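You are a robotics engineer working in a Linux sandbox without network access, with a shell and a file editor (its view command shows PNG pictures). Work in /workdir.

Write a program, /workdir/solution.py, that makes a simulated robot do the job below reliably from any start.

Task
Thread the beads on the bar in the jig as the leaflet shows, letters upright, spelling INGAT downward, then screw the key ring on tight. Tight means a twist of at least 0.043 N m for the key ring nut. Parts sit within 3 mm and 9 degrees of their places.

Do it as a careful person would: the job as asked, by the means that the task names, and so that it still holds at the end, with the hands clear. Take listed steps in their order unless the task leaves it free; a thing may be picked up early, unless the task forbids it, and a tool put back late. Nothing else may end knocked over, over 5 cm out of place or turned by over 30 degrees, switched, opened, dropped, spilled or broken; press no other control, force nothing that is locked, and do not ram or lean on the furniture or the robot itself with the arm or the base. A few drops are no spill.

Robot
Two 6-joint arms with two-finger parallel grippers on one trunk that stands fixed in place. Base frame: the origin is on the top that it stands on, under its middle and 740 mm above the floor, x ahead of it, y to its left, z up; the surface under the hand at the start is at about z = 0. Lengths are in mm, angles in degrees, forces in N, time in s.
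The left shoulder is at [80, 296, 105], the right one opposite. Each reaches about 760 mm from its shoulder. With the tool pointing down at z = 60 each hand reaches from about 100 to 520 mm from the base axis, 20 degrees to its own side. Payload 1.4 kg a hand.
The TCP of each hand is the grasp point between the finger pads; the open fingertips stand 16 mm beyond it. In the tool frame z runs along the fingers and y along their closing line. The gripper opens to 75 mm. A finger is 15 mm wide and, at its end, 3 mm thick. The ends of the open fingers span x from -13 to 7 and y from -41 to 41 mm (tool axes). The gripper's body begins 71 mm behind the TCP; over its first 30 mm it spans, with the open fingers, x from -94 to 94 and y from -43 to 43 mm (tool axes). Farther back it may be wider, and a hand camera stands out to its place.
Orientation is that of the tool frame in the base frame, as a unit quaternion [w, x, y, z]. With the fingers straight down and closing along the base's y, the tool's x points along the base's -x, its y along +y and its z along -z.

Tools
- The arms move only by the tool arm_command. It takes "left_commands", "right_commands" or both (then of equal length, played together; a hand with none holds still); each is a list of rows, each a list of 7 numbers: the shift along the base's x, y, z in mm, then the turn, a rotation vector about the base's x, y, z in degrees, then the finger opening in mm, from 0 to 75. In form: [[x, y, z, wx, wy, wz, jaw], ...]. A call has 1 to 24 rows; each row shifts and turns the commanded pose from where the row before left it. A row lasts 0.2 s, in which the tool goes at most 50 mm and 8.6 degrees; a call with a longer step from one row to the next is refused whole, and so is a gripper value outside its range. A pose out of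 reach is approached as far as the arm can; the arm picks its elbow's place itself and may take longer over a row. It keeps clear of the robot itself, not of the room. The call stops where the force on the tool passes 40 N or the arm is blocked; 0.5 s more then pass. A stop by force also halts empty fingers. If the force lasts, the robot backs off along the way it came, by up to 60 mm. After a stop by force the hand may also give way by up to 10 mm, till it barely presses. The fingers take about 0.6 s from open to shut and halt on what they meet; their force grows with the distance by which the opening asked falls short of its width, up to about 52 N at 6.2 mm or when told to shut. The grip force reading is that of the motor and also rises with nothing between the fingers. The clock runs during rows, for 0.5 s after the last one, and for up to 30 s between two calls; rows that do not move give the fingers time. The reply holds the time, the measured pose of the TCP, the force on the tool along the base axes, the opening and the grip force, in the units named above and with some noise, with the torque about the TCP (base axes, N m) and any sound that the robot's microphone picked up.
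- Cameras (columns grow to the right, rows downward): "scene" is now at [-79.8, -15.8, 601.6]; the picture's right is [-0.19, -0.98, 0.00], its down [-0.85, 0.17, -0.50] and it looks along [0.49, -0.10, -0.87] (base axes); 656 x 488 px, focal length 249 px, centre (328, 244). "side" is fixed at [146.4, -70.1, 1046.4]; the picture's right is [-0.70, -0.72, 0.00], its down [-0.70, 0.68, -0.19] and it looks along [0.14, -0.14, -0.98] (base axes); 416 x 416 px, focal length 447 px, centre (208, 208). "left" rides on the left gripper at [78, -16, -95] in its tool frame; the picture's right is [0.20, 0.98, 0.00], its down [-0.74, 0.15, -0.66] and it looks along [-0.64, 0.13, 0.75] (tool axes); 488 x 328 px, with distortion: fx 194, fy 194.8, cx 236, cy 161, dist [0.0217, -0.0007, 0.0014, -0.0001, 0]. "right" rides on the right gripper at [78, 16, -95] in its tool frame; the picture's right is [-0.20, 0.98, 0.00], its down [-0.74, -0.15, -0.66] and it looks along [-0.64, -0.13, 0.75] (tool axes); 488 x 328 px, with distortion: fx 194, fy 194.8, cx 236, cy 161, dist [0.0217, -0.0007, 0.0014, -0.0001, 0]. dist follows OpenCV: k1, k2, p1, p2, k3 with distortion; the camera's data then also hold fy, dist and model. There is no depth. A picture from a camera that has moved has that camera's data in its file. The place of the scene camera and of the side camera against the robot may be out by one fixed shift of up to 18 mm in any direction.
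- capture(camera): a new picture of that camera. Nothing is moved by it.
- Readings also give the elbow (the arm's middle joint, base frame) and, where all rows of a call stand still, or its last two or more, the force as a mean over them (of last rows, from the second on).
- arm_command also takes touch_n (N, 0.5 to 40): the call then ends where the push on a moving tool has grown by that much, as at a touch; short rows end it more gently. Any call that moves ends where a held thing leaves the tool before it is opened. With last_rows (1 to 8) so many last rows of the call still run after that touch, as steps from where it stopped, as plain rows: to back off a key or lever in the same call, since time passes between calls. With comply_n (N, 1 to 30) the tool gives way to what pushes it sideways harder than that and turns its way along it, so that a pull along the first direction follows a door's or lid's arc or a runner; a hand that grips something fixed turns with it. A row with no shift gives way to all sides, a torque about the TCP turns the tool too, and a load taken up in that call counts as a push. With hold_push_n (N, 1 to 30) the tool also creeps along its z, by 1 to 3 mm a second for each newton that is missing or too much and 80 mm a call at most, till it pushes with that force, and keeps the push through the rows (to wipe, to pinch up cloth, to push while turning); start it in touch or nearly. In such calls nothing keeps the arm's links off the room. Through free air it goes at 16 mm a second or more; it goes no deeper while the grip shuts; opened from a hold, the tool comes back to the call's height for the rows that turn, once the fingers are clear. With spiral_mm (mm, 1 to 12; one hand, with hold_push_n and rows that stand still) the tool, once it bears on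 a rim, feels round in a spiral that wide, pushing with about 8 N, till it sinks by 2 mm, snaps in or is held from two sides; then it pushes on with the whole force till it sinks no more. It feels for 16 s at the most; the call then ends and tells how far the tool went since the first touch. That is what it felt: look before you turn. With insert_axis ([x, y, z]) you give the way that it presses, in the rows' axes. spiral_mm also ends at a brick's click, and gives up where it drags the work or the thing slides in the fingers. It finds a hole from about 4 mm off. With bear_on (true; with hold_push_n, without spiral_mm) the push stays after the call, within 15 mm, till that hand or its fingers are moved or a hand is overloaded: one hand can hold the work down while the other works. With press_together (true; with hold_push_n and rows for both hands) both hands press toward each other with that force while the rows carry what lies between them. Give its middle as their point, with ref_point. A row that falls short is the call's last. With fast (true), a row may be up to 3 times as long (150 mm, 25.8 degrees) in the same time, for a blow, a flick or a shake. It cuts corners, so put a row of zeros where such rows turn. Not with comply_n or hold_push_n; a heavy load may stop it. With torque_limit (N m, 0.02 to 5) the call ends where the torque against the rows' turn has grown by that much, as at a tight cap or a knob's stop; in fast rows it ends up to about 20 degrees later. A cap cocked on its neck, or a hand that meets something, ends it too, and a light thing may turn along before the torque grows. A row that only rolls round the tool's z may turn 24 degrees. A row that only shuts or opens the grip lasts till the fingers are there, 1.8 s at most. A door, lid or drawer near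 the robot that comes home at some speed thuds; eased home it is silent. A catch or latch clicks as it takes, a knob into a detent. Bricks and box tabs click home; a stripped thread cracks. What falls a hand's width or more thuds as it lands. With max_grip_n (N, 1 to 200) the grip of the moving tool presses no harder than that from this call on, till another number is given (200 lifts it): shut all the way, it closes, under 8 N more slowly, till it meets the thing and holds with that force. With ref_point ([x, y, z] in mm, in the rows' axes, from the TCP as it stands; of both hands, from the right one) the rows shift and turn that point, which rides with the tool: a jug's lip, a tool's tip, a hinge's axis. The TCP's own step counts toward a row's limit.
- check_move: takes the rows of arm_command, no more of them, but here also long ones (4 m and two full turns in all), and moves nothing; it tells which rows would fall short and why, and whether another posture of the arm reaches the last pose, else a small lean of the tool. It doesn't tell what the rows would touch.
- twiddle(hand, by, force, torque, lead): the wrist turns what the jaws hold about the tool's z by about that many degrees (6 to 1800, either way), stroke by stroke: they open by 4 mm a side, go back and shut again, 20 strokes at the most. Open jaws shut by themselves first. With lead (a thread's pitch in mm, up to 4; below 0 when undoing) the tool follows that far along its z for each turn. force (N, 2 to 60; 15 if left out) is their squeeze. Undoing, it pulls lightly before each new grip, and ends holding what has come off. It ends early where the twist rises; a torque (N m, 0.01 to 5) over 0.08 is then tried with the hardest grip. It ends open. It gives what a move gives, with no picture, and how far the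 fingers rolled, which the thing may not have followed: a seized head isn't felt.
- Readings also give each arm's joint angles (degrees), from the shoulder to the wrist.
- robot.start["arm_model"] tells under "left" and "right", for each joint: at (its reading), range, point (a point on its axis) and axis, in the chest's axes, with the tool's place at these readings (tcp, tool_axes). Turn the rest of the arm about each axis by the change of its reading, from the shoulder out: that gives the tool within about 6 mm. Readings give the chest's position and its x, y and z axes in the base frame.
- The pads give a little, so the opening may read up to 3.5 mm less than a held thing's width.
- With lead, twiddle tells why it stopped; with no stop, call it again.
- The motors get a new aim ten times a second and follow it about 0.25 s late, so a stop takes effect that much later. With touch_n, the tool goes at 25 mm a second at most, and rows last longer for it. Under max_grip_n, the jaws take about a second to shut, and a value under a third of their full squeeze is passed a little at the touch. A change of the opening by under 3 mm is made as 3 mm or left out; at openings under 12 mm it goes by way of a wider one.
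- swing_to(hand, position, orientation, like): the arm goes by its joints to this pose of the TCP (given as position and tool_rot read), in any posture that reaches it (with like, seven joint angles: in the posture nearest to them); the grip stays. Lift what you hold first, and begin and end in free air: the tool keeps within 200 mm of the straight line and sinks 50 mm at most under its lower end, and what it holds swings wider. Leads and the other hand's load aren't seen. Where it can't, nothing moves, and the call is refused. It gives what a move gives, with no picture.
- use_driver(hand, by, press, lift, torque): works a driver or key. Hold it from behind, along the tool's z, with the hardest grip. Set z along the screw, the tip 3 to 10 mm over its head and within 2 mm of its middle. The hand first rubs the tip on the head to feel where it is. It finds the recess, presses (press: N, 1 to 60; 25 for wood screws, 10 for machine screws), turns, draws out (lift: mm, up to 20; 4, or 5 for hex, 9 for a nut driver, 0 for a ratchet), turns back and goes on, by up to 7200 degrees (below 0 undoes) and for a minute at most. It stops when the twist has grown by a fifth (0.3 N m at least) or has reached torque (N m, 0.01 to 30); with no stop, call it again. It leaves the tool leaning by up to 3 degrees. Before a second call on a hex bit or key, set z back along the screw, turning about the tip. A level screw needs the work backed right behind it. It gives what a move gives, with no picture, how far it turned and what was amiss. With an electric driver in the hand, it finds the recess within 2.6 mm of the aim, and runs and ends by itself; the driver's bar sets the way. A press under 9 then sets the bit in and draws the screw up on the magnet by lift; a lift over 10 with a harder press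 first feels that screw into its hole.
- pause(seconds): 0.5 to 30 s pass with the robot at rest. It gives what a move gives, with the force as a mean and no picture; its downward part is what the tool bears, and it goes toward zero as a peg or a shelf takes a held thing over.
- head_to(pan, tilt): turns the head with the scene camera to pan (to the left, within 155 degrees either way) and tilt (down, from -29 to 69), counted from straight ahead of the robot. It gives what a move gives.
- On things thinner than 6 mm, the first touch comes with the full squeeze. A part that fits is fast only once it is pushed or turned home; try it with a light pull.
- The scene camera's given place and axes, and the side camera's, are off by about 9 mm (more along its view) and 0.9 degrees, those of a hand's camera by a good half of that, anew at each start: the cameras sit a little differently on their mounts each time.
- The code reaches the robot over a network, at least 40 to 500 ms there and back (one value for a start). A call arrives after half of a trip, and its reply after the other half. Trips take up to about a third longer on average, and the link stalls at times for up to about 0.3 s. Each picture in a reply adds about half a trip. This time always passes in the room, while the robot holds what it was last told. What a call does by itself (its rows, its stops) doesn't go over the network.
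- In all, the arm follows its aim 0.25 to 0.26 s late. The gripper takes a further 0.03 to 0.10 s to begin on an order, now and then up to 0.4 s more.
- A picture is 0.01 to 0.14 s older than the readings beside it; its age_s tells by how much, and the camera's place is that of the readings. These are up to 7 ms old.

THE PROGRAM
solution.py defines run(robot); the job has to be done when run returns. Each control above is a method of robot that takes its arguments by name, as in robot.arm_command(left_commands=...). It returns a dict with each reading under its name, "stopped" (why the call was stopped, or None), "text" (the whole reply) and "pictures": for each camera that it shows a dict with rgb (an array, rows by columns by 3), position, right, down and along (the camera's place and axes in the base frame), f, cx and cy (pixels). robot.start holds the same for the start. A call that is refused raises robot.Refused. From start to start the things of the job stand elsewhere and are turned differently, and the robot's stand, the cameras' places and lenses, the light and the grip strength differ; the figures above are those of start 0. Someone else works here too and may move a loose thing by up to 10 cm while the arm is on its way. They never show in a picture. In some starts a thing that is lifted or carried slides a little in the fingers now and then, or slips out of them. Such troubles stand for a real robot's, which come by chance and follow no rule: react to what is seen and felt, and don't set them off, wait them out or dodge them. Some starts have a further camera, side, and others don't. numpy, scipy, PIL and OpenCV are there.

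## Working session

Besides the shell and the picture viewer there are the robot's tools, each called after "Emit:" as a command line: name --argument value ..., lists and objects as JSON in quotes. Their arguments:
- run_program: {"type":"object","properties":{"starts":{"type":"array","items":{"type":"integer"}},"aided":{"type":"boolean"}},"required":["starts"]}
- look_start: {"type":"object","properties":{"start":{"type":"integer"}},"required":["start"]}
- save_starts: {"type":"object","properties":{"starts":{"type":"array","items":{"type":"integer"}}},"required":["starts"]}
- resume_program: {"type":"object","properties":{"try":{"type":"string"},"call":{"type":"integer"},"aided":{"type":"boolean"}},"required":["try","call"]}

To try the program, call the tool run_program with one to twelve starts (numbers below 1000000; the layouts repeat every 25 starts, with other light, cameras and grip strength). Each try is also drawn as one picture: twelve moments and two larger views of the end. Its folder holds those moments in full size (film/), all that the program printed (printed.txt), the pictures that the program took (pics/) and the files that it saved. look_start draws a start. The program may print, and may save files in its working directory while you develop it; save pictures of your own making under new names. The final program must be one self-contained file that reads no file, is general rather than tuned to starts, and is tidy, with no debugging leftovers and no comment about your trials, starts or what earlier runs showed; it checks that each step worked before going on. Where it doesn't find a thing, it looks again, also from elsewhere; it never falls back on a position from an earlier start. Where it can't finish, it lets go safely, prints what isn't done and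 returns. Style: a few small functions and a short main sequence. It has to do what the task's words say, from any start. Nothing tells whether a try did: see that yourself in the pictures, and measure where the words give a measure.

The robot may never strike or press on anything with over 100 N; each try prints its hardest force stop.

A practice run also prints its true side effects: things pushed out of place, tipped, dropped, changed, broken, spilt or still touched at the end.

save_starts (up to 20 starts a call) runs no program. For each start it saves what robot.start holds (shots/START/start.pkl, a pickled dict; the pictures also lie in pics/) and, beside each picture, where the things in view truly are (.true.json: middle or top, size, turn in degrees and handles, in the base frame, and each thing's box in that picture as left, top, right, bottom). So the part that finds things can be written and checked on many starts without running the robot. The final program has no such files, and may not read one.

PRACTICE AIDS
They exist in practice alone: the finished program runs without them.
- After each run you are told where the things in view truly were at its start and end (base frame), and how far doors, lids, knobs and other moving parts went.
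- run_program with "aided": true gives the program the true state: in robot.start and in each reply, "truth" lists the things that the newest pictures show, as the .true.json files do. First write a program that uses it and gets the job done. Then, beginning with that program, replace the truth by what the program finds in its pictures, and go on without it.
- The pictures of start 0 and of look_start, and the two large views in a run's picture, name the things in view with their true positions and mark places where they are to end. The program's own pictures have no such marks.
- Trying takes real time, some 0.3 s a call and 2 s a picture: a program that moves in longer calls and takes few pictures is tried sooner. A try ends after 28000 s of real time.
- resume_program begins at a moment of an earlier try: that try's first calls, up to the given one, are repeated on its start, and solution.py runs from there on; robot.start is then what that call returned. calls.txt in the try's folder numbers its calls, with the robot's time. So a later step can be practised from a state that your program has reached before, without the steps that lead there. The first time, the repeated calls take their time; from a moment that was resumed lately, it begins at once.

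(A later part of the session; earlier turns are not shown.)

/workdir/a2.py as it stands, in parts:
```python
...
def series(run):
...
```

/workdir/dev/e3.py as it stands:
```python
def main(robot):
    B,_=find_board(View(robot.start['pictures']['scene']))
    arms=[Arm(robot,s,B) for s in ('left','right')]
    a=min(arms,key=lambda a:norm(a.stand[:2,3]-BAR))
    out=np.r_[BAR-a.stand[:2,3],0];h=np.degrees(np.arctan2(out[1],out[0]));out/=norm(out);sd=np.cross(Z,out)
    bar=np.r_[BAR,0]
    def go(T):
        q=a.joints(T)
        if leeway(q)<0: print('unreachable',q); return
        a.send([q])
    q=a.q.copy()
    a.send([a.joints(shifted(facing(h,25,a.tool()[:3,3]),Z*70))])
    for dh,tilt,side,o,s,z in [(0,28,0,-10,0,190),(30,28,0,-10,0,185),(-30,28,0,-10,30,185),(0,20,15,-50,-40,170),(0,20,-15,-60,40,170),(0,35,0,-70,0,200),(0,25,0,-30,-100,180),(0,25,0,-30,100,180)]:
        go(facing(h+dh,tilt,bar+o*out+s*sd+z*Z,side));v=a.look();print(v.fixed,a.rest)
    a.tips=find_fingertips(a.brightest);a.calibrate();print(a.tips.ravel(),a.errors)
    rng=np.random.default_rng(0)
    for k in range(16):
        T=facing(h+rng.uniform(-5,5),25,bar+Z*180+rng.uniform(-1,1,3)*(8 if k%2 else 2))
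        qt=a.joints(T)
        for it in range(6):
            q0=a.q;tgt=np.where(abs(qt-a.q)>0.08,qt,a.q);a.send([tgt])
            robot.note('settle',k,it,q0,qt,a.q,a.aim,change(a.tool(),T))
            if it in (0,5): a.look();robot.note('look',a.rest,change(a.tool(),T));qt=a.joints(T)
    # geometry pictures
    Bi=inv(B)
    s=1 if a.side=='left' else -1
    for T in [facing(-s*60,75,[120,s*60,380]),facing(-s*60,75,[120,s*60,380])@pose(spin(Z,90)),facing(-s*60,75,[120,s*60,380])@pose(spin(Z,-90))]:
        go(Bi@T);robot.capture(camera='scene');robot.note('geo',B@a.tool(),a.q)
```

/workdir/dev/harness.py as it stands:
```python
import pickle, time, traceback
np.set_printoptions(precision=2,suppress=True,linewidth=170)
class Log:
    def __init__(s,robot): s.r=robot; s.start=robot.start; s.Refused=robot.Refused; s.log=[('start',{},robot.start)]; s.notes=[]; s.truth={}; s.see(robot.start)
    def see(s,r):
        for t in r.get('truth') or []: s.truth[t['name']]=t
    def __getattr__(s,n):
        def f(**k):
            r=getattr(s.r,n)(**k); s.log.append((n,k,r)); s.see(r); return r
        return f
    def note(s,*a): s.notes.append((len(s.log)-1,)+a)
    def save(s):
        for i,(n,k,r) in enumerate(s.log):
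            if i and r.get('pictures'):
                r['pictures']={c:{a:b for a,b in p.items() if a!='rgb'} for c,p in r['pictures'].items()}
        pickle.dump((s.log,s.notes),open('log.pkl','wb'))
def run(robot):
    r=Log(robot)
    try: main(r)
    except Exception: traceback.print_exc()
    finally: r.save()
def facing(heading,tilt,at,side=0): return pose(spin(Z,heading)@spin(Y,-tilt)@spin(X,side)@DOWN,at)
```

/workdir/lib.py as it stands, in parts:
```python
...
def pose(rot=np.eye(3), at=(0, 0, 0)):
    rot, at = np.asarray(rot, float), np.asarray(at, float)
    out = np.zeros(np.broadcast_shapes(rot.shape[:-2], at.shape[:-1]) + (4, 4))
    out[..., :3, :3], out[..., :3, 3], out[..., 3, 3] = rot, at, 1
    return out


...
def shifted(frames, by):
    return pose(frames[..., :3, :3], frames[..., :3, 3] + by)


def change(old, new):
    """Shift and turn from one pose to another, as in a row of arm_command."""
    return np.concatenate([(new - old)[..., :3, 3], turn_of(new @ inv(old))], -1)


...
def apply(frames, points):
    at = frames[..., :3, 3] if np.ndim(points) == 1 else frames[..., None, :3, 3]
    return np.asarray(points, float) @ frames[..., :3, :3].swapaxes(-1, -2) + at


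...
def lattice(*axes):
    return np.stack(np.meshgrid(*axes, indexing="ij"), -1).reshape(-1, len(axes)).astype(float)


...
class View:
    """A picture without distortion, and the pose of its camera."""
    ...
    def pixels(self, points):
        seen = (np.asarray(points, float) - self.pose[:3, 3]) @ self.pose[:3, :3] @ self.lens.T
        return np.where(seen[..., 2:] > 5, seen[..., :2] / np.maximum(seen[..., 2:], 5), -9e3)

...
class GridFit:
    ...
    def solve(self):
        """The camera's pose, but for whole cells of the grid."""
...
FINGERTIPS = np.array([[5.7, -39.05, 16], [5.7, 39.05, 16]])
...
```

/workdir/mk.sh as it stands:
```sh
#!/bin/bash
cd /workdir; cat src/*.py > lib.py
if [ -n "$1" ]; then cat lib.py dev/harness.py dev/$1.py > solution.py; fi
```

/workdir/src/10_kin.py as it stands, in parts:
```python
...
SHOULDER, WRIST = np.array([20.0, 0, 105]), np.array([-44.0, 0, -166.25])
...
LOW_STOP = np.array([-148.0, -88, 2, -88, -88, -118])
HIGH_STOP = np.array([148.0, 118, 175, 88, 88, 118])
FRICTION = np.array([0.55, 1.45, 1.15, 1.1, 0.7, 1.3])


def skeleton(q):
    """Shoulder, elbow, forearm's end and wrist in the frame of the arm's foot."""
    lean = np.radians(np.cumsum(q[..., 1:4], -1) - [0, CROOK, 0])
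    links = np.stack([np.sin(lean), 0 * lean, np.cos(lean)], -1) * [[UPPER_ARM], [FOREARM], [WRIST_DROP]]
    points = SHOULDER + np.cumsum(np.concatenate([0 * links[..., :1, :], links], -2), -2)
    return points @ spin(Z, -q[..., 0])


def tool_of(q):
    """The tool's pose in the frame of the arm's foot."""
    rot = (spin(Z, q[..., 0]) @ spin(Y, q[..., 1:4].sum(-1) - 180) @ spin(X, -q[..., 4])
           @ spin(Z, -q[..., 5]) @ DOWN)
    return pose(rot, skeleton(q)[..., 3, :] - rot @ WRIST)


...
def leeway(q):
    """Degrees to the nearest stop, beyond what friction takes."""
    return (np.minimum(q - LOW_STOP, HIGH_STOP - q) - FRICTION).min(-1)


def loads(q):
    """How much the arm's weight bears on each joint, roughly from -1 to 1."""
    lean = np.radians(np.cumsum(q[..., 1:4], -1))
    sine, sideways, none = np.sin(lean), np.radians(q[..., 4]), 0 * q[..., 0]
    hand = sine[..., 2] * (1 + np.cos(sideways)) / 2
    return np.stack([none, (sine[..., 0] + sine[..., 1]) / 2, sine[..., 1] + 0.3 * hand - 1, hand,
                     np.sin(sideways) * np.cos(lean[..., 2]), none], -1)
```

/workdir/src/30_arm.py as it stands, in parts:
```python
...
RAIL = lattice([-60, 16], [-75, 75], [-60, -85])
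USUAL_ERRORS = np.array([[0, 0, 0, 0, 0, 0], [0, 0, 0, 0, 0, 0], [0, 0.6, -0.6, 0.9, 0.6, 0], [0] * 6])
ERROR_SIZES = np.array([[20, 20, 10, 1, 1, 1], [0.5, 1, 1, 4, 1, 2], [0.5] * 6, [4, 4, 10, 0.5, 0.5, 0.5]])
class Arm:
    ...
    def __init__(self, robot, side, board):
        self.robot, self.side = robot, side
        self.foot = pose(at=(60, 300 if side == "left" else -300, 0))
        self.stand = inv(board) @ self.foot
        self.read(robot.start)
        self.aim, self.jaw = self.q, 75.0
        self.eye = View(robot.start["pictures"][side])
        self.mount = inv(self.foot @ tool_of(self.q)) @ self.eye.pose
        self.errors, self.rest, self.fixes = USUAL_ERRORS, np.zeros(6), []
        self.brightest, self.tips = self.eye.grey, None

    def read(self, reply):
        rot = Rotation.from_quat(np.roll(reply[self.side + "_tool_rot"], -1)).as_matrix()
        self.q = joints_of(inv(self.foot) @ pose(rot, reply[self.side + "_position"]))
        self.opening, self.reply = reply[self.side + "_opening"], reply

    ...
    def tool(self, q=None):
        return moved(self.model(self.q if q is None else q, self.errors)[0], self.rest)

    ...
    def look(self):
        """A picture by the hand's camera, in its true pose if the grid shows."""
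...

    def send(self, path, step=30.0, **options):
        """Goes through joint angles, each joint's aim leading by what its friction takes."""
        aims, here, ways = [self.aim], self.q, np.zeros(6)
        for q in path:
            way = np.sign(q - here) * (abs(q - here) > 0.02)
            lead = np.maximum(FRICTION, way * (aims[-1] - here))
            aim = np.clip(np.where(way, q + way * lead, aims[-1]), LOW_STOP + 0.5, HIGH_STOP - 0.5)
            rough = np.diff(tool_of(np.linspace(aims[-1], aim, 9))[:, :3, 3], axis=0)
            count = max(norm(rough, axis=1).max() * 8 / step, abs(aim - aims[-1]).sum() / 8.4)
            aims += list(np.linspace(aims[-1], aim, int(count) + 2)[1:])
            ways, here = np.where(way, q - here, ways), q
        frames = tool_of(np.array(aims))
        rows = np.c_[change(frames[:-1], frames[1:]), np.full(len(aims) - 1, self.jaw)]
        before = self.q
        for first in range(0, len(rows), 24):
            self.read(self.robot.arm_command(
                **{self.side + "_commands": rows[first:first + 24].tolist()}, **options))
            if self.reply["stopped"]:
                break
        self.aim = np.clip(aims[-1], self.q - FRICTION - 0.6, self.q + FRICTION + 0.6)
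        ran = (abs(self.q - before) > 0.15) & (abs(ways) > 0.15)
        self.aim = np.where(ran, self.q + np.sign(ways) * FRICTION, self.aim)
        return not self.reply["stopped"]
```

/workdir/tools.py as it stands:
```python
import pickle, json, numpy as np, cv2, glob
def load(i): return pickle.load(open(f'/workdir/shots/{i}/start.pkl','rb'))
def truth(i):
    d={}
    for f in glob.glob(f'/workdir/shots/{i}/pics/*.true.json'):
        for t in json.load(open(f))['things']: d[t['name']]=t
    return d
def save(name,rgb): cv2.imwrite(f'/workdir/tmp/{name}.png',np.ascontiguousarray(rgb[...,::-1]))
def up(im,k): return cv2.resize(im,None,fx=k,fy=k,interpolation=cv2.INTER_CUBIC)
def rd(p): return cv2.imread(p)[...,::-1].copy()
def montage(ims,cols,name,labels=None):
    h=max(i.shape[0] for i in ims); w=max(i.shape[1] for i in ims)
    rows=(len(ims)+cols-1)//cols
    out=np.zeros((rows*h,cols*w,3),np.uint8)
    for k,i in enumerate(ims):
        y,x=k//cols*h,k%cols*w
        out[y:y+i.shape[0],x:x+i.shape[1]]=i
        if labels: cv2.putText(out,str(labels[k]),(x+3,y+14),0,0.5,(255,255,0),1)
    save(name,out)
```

Emit:
run_program --starts '[2]' --aided true

```text
start 2: the program ran to its end; ended at 113 s after 136 calls; force stops 0; side effects: none; picture: runs/007_start2/film.png
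truly, at the start (base frame, mm): red flower bead middle [518.0, -192.0, 15.0], turned 28.0 degrees; purple letter bead middle [147.0, 10.0, 7.0], turned 127.0 degrees; blue letter bead middle [507.0, -466.0, 7.0], turned -138.0 degrees; green letter bead middle [420.0, -161.0, 15.0], turned 30.0 degrees; yellow letter bead middle [182.0, -49.0, 15.0], turned -58.0 degrees; pink letter bead middle [256.0, -181.0, 15.0], turned 137.0 degrees; white round bead middle [427.0, -385.0, 15.0], turned 114.0 degrees; key ring nut middle [392.0, -292.0, 15.0], turned 166.0 degrees; charm bar middle [354.0, -205.0, 76.0], turned -45.0 degrees; teal letter bead middle [513.0, -272.0, 15.0], turned -55.0 degrees; bead board middle [368.0, -191.0, 15.0], turned -45.0 degrees; orange letter bead middle [336.0, -88.0, 15.0], turned -48.0 degrees; bead charm leaflet middle [565.0, -32.0, 133.0], turned -45.0 degrees
truly, at the end (base frame, mm): red flower bead middle [518.0, -192.0, 15.0], turned 28.0 degrees; purple letter bead middle [147.0, 10.0, 7.0], turned 127.0 degrees; blue letter bead middle [507.0, -466.0, 7.0], turned -138.0 degrees; green letter bead middle [420.0, -161.0, 15.0], turned 30.0 degrees; yellow letter bead middle [182.0, -49.0, 15.0], turned -58.0 degrees; pink letter bead middle [256.0, -181.0, 15.0], turned 137.0 degrees; white round bead middle [427.0, -385.0, 15.0], turned 114.0 degrees; key ring nut middle [392.0, -292.0, 15.0], turned 166.0 degrees; charm bar middle [354.0, -205.0, 76.0], turned -45.0 degrees; bead board middle [368.0, -191.0, 15.0], turned -45.0 degrees; orange letter bead middle [336.0, -88.0, 15.0], turned -48.0 degrees; teal letter bead middle [513.0, -272.0, 15.0], turned -55.0 degrees; bead charm leaflet middle [565.0, -32.0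, 133.0], turned -45.0 degrees
```

```bash
cd /workdir && cat > a3.py <<'E'
from a2 import *
S=series(sys.argv[1])[2:]
img=np.full((1100,1800,3),255,np.uint8)
for j in range(6):
    ox,oy=600*(j%3),550*(j//3)
    q=S[:,0,j];a=q+S[:,1,j]
    P=np.c_[ox+20+(a-a.min())*80,oy+530-(q-q.min())*80].astype(np.int32)
    cv2.polylines(img,[P[:90]],False,(255,0,0));cv2.polylines(img,[P[89:]],False,(0,0,255))
    for p in P: cv2.circle(img,tuple(map(int,p)),2,(0,0,0),-1)
save('a',img)
E
python3 a3.py 007_start2
```

```text
(no output)
```

View /workdir/tmp/a.png

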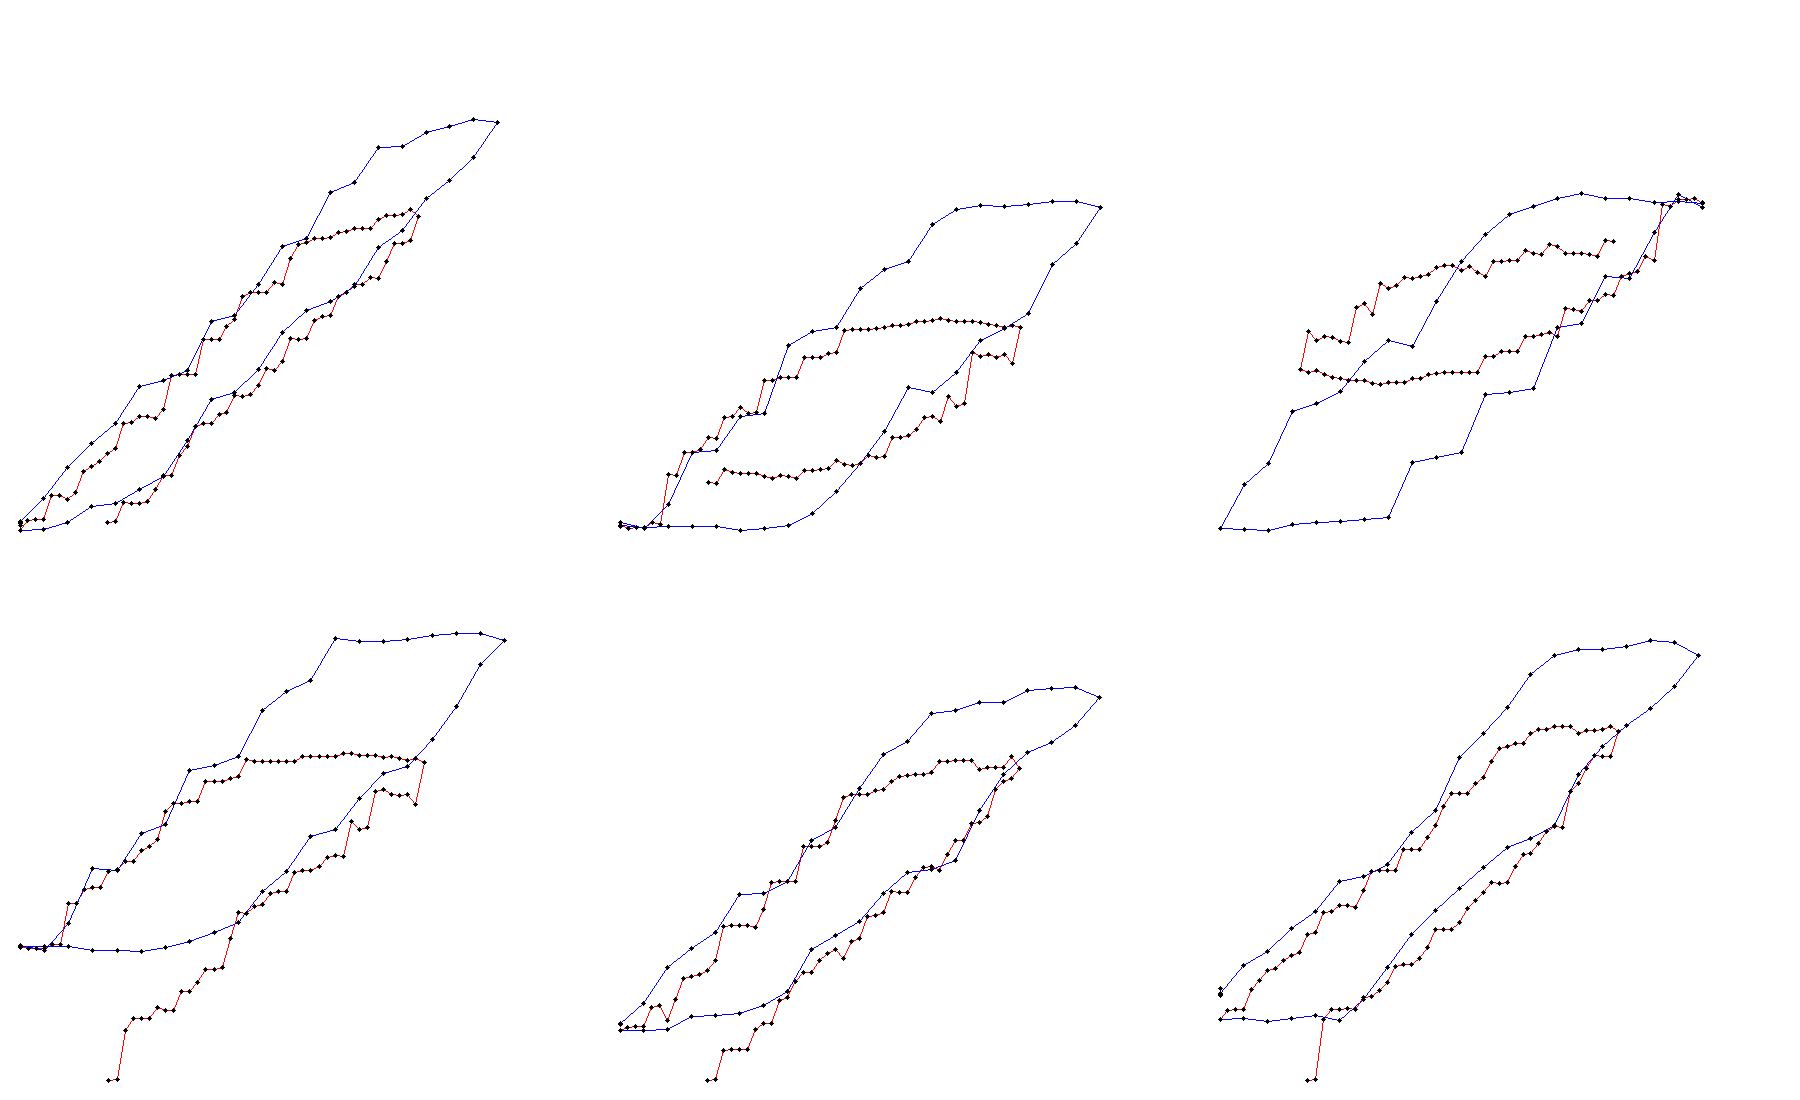

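```bash
cd /workdir && python3 - <<'E'
s=open('src/10_kin.py').read()
s=s.replace("FRICTION = np.array([0.55, 1.45, 1.15, 1.1, 0.7, 1.3])\n","")
s=s.replace("(np.minimum(q - LOW_STOP, HIGH_STOP - q) - FRICTION).min(-1)","np.minimum(q - LOW_STOP, HIGH_STOP - q).min(-1) - 1.5")
s=s.replace("np.sin(sideways) * np.cos(lean[..., 2]), none]","-np.sin(sideways) * np.cos(lean[..., 2]), none]")
s+='''def friction(q):
    """By how many degrees each joint trails its aim."""
    _, elbow, _, wrist = skeleton(q * [0, 1, 1, 1, 1, 1])[:, 0] - SHOULDER[0]
    return np.array([0.42, 0.15 + abs(0.0015 * elbow + 0.0029 * wrist),
                     0.2 + 0.0034 * abs(wrist - elbow), 1.0, 0.7, 0.9])


'''
open('src/10_kin.py','w').write(s)
s=open('src/30_arm.py').read()
s=s.replace("[0, 0.6, -0.6, 0.9, 0.6, 0]","[0, 0.6, -0.6, 0.9, -0.6, 0]")
s=s[:s.index("    def send(")]+'''    def send(self, path, step=30.0, **options):
        """Goes through joint angles, each joint's aim leading by what its friction takes."""
        aims, here, ways = [self.aim], self.q, np.zeros(6)
        for q in path:
            way = np.sign(q - here) * (abs(q - here) > 0.02)
            aim = np.where(way, q + way * (friction(q) + self.stuck * (way == self.ways)), aims[-1])
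            aim = np.clip(aim, LOW_STOP + 0.5, HIGH_STOP - 0.5)
            rough = np.diff(tool_of(np.linspace(aims[-1], aim, 9))[:, :3, 3], axis=0)
            count = max(norm(rough, axis=1).max() * 8 / step, abs(aim - aims[-1]).sum() / 8.4)
            aims += list(np.linspace(aims[-1], aim, int(count) + 2)[1:])
            ways, here = np.where(way, way, ways), q
        frames = tool_of(np.array(aims))
        rows = np.c_[change(frames[:-1], frames[1:]), np.full(len(aims) - 1, self.jaw)]
        before = self.q
        for first in range(0, len(rows), 24):
            self.read(self.robot.arm_command(
                **{self.side + "_commands": rows[first:first + 24].tolist()}, **options))
            if self.reply["stopped"]:
                self.aim, self.stuck = self.q, np.zeros(6)
                return False
        ran, slack = abs(self.q - before) > 0.12, friction(self.q)
        self.stuck = np.where(ran | (ways == 0), 0, np.minimum(self.stuck * (ways == self.ways) + 0.15, 0.9))
        self.aim = aims[-1] + 0.3 * (ran * abs(ways)) * (self.q + ways * slack - aims[-1])
        self.aim, self.ways = np.clip(self.aim, self.q - slack - 1, self.q + slack + 1), ways
        return True

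    def settle(self, target, allowed, frame=np.eye(4), tries=12):
        """Brings a frame that rides on the tool to within the allowed shifts and turns of a pose.

        Every joint that moves lands a little at random, so each try moves as few as will do.
        """
        for _ in range(tries):
            here = self.tool() @ frame
            miss = change(here, target) / allowed
            if norm(miss) < 1:
                return True
            effect = change(here, self.tool(self.q + np.eye(6)) @ frame) / allowed
            choices = lattice(*[[0, 1]] * 6)[1:]
            effects = choices[..., None] * effect
            steps = np.linalg.solve(effects @ effects.swapaxes(1, 2) + 0.02 * np.eye(6),
                                    (effects @ miss)[..., None])[..., 0]
            scatter = (0.1 + 0.15 * friction(self.q)) * norm(effect, axis=1)
            cost = norm(steps @ effect - miss, axis=1) ** 2 + choices @ scatter ** 2
            self.robot.note('try',miss*allowed,steps[cost.argmin()],self.q)
            if not self.send([self.q + steps[cost.argmin()]], step=12):
                break
        return norm(change(self.tool() @ frame, target) / allowed) < 1


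'''
s=s.replace("self.aim, self.jaw = self.q, 75.0","self.aim, self.ways, self.stuck, self.jaw = self.q, np.zeros(6), np.zeros(6), 75.0")
open('src/30_arm.py','w').write(s)
s=open('dev/e3.py').read()
s=s[:s.index("    for k in range(16)")]+'''    for k in range(24):
        T=facing(h+rng.uniform(-5,5),25,bar+Z*180+rng.uniform(-1,1,3)*(8 if k%2 else 2))
        if k>=12: T=facing(h+rng.uniform(-5,5),15,bar-sd*100+Z*80+out*[-100,0,120][k%3]+rng.uniform(-1,1,3)*8)
        if k==12: go(shifted(T,Z*90))
        go(T);a.look();n=len(robot.log)
        ok=a.settle(T,np.array([.6,.6,2,2.5,2.5,2.5]));e=change(a.tool(),T);n=len(robot.log)-n
        a.look();print(k,ok,n,e[:3],change(a.tool(),T))
'''
open('dev/e3.py','w').write(s)
E
./mk.sh e3
```

```text
(no output)
```

Emit:
run_program --starts '[2]' --aided true

```text
start 2: the program ran to its end; ended at 183 s after 206 calls; force stops 0; side effects: none; picture: runs/008_start2/film.png
truly, at the start (base frame, mm): red flower bead middle [518.0, -192.0, 15.0], turned 28.0 degrees; purple letter bead middle [147.0, 10.0, 7.0], turned 127.0 degrees; blue letter bead middle [507.0, -466.0, 7.0], turned -138.0 degrees; green letter bead middle [420.0, -161.0, 15.0], turned 30.0 degrees; yellow letter bead middle [182.0, -49.0, 15.0], turned -58.0 degrees; pink letter bead middle [256.0, -181.0, 15.0], turned 137.0 degrees; white round bead middle [427.0, -385.0, 15.0], turned 114.0 degrees; key ring nut middle [392.0, -292.0, 15.0], turned 166.0 degrees; charm bar middle [354.0, -205.0, 76.0], turned -45.0 degrees; teal letter bead middle [513.0, -272.0, 15.0], turned -55.0 degrees; bead board middle [368.0, -191.0, 15.0], turned -45.0 degrees; orange letter bead middle [336.0, -88.0, 15.0], turned -48.0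 degrees; bead charm leaflet middle [565.0, -32.0, 133.0], turned -45.0 degrees
truly, at the end (base frame, mm): red flower bead middle [518.0, -192.0, 15.0], turned 28.0 degrees; purple letter bead middle [147.0, 10.0, 7.0], turned 127.0 degrees; blue letter bead middle [507.0, -466.0, 7.0], turned -138.0 degrees; green letter bead middle [420.0, -161.0, 15.0], turned 30.0 degrees; yellow letter bead middle [182.0, -49.0, 15.0], turned -58.0 degrees; pink letter bead middle [256.0, -181.0, 15.0], turned 137.0 degrees; key ring nut middle [392.0, -292.0, 15.0], turned 166.0 degrees; teal letter bead middle [513.0, -272.0, 15.0], turned -55.0 degrees; charm bar middle [354.0, -205.0, 76.0], turned -45.0 degrees; bead board middle [368.0, -191.0, 15.0], turned -45.0 degrees; bead charm leaflet middle [565.0, -32.0, 133.0], turned -45.0 degrees; orange letter bead middle [336.0, -88.0, 15.0], turned -48.0 degrees
True [ 0.01 -0.01  0.    0.   -0.01 -0.01]
True [-0.32 -0.05  0.01  0.04 -0.02  0.17]
True [ 0.01 -0.17 -0.02 -0.04 -0.06 -0.23]
True [-0.37  0.29  0.4   0.    0.01  0.26]
True [-0.17 -0.22 -0.1  -0.06  0.06 -0.06]
True [ 0.54  0.89  0.15 -0.03  0.02  0.29]
True [-0.47  0.07 -0.52  0.08  0.04  0.08]
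True [ 0.45 -0.11 -0.   -0.09 -0.01 -0.23]
[170.72 150.92 292.15 130.45] [[-2.78 -8.58  4.78  0.67 -0.55 -0.34]
 [-0.09  0.27  0.34 -4.1  -0.01  1.17]
 [-0.    0.45 -0.53  0.71  0.36  0.  ]
 [ 4.97 -4.05  8.66  0.24 -0.26 -0.4 ]]
0 False 12 [0.49 0.59 0.8 ] [ 0.02  0.53  0.67 -0.31  0.27 -0.78]
1 True 9 [0.07 0.39 1.37] [-0.21 -0.02  0.89 -0.35 -0.28  0.45]
2 True 1 [0.19 0.01 0.53] [ 0.28  0.11  0.74  0.05 -0.64  0.85]
3 True 1 [0.28 0.51 0.22] [ 0.2   0.31  0.41 -0.01  0.27 -0.11]
4 True 4 [0.05 0.21 0.28] [ 0.24 -0.35  0.28  0.01  0.02  0.37]
5 True 7 [-0.19 -0.34 -0.97] [ 0.09 -0.66 -1.29  0.01 -0.15 -0.44]
6 True 7 [-0.07 -0.2  -1.09] [ 0.03 -0.26 -0.71  0.11  0.71 -1.53]
7 True 4 [0.23 0.24 0.67] [ 0.15  0.01  0.46 -0.58 -0.    0.08]
8 False 12 [0.41 0.55 2.  ] [ 0.58  0.47  1.86  0.34 -0.73  1.25]
9 True 0 [ 0.14 -0.43 -0.46] [-0.2  -0.59 -0.62  0.23  0.75 -0.53]
10 True 5 [ 0.15  0.05 -0.37] [-0.06  0.44  0.18  0.43 -0.23 -0.59]
11 False 12 [-0.22 -0.31  0.87] [ 0.02 -0.16  0.62  0.67 -0.43  2.15]
12 True 1 [0.01 0.31 1.32] [ 0.37  0.56  1.41  0.26 -0.67  0.01]
13 True 6 [-0.13  0.5  -0.52] [-0.57  0.61 -0.74 -0.08  0.19  0.36]
14 True 3 [-0.54 -0.21  0.33] [-0.56 -0.64  0.21 -0.05  0.2  -0.19]
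15 False 12 [ 0.26 -0.01  0.44] [ 0.31  0.22  0.33  0.18  0.48 -2.22]
16 True 1 [-0.09  0.37 -0.1 ] [-0.14  0.45 -0.41 -0.35 -0.19  1.3 ]
17 True 2 [0.49 0.19 0.38] [ 0.27 -0.17  0.31 -0.08 -0.03  1.07]
18 True 2 [-0.19  0.44 -0.42] [ 0.37  0.03 -0.71  0.24  0.19 -0.13]
19 True 5 [-0.18 -0.32 -0.11] [-0.58  0.51  0.04 -0.06  0.12 -0.17]
20 True 3 [0.18 0.42 0.33] [ 0.06  0.3   0.53  0.07 -0.06 -0.06]
21 True 1 [ 0.11 -0.08 -0.18] [ 0.39 -0.21  0.03  0.39 -0.16 -1.81]
22 True 3 [ 0.06 -0.12  1.1 ] [ 0.03  0.18  1.16  0.07 -0.71  1.51]
23 True 3 [ 0.15  0.15 -0.26] [ 0.1   0.43 -0.1   0.35  0.28  0.22]
```

```bash
cd /workdir && cat > a1.py <<'E'
from tools import *
from lib import *
L,N=pickle.load(open(f'runs/006_start2/log.pkl','rb'))
import glob
ims=[]
for f,n in zip(sorted(glob.glob('runs/006_start2/pics/1*_scene.png')),[n for n in N if n[1]=='geo']):
    p=L[n[0]][2]['pictures']['scene'];p['rgb']=rd(f);v=View(p);T=n[2]
    im=up(np.clip(255*(p['rgb']/255.)**0.6,0,255).astype(np.uint8),2).copy()
    def box(c,col):
        px=v.pixels(apply(T,c))*2+.5
        for i in range(8):
            for j in range(i):
                if ((c[i]!=c[j]).sum()==1): cv2.line(im,tuple(px[i].astype(int)),tuple(px[j].astype(int)),col,1)
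    box(lattice([-80,-8],[-50,50],[-71,-101]),(255,0,0))
    box(lattice([-74,-14],[-30,30],[-101,-196]),(0,255,0))
    box(lattice([62,94],[0,32],[-79,-111]),(0,255,255))
    for t in FINGERTIPS: cv2.circle(im,tuple((v.pixels(apply(T,t))*2).astype(int)),3,(255,255,0),-1)
    ims.append(im[100:900,400:1312])
montage(ims,2,'a')
E
python3 a1.py
```

```text
(no output)
```

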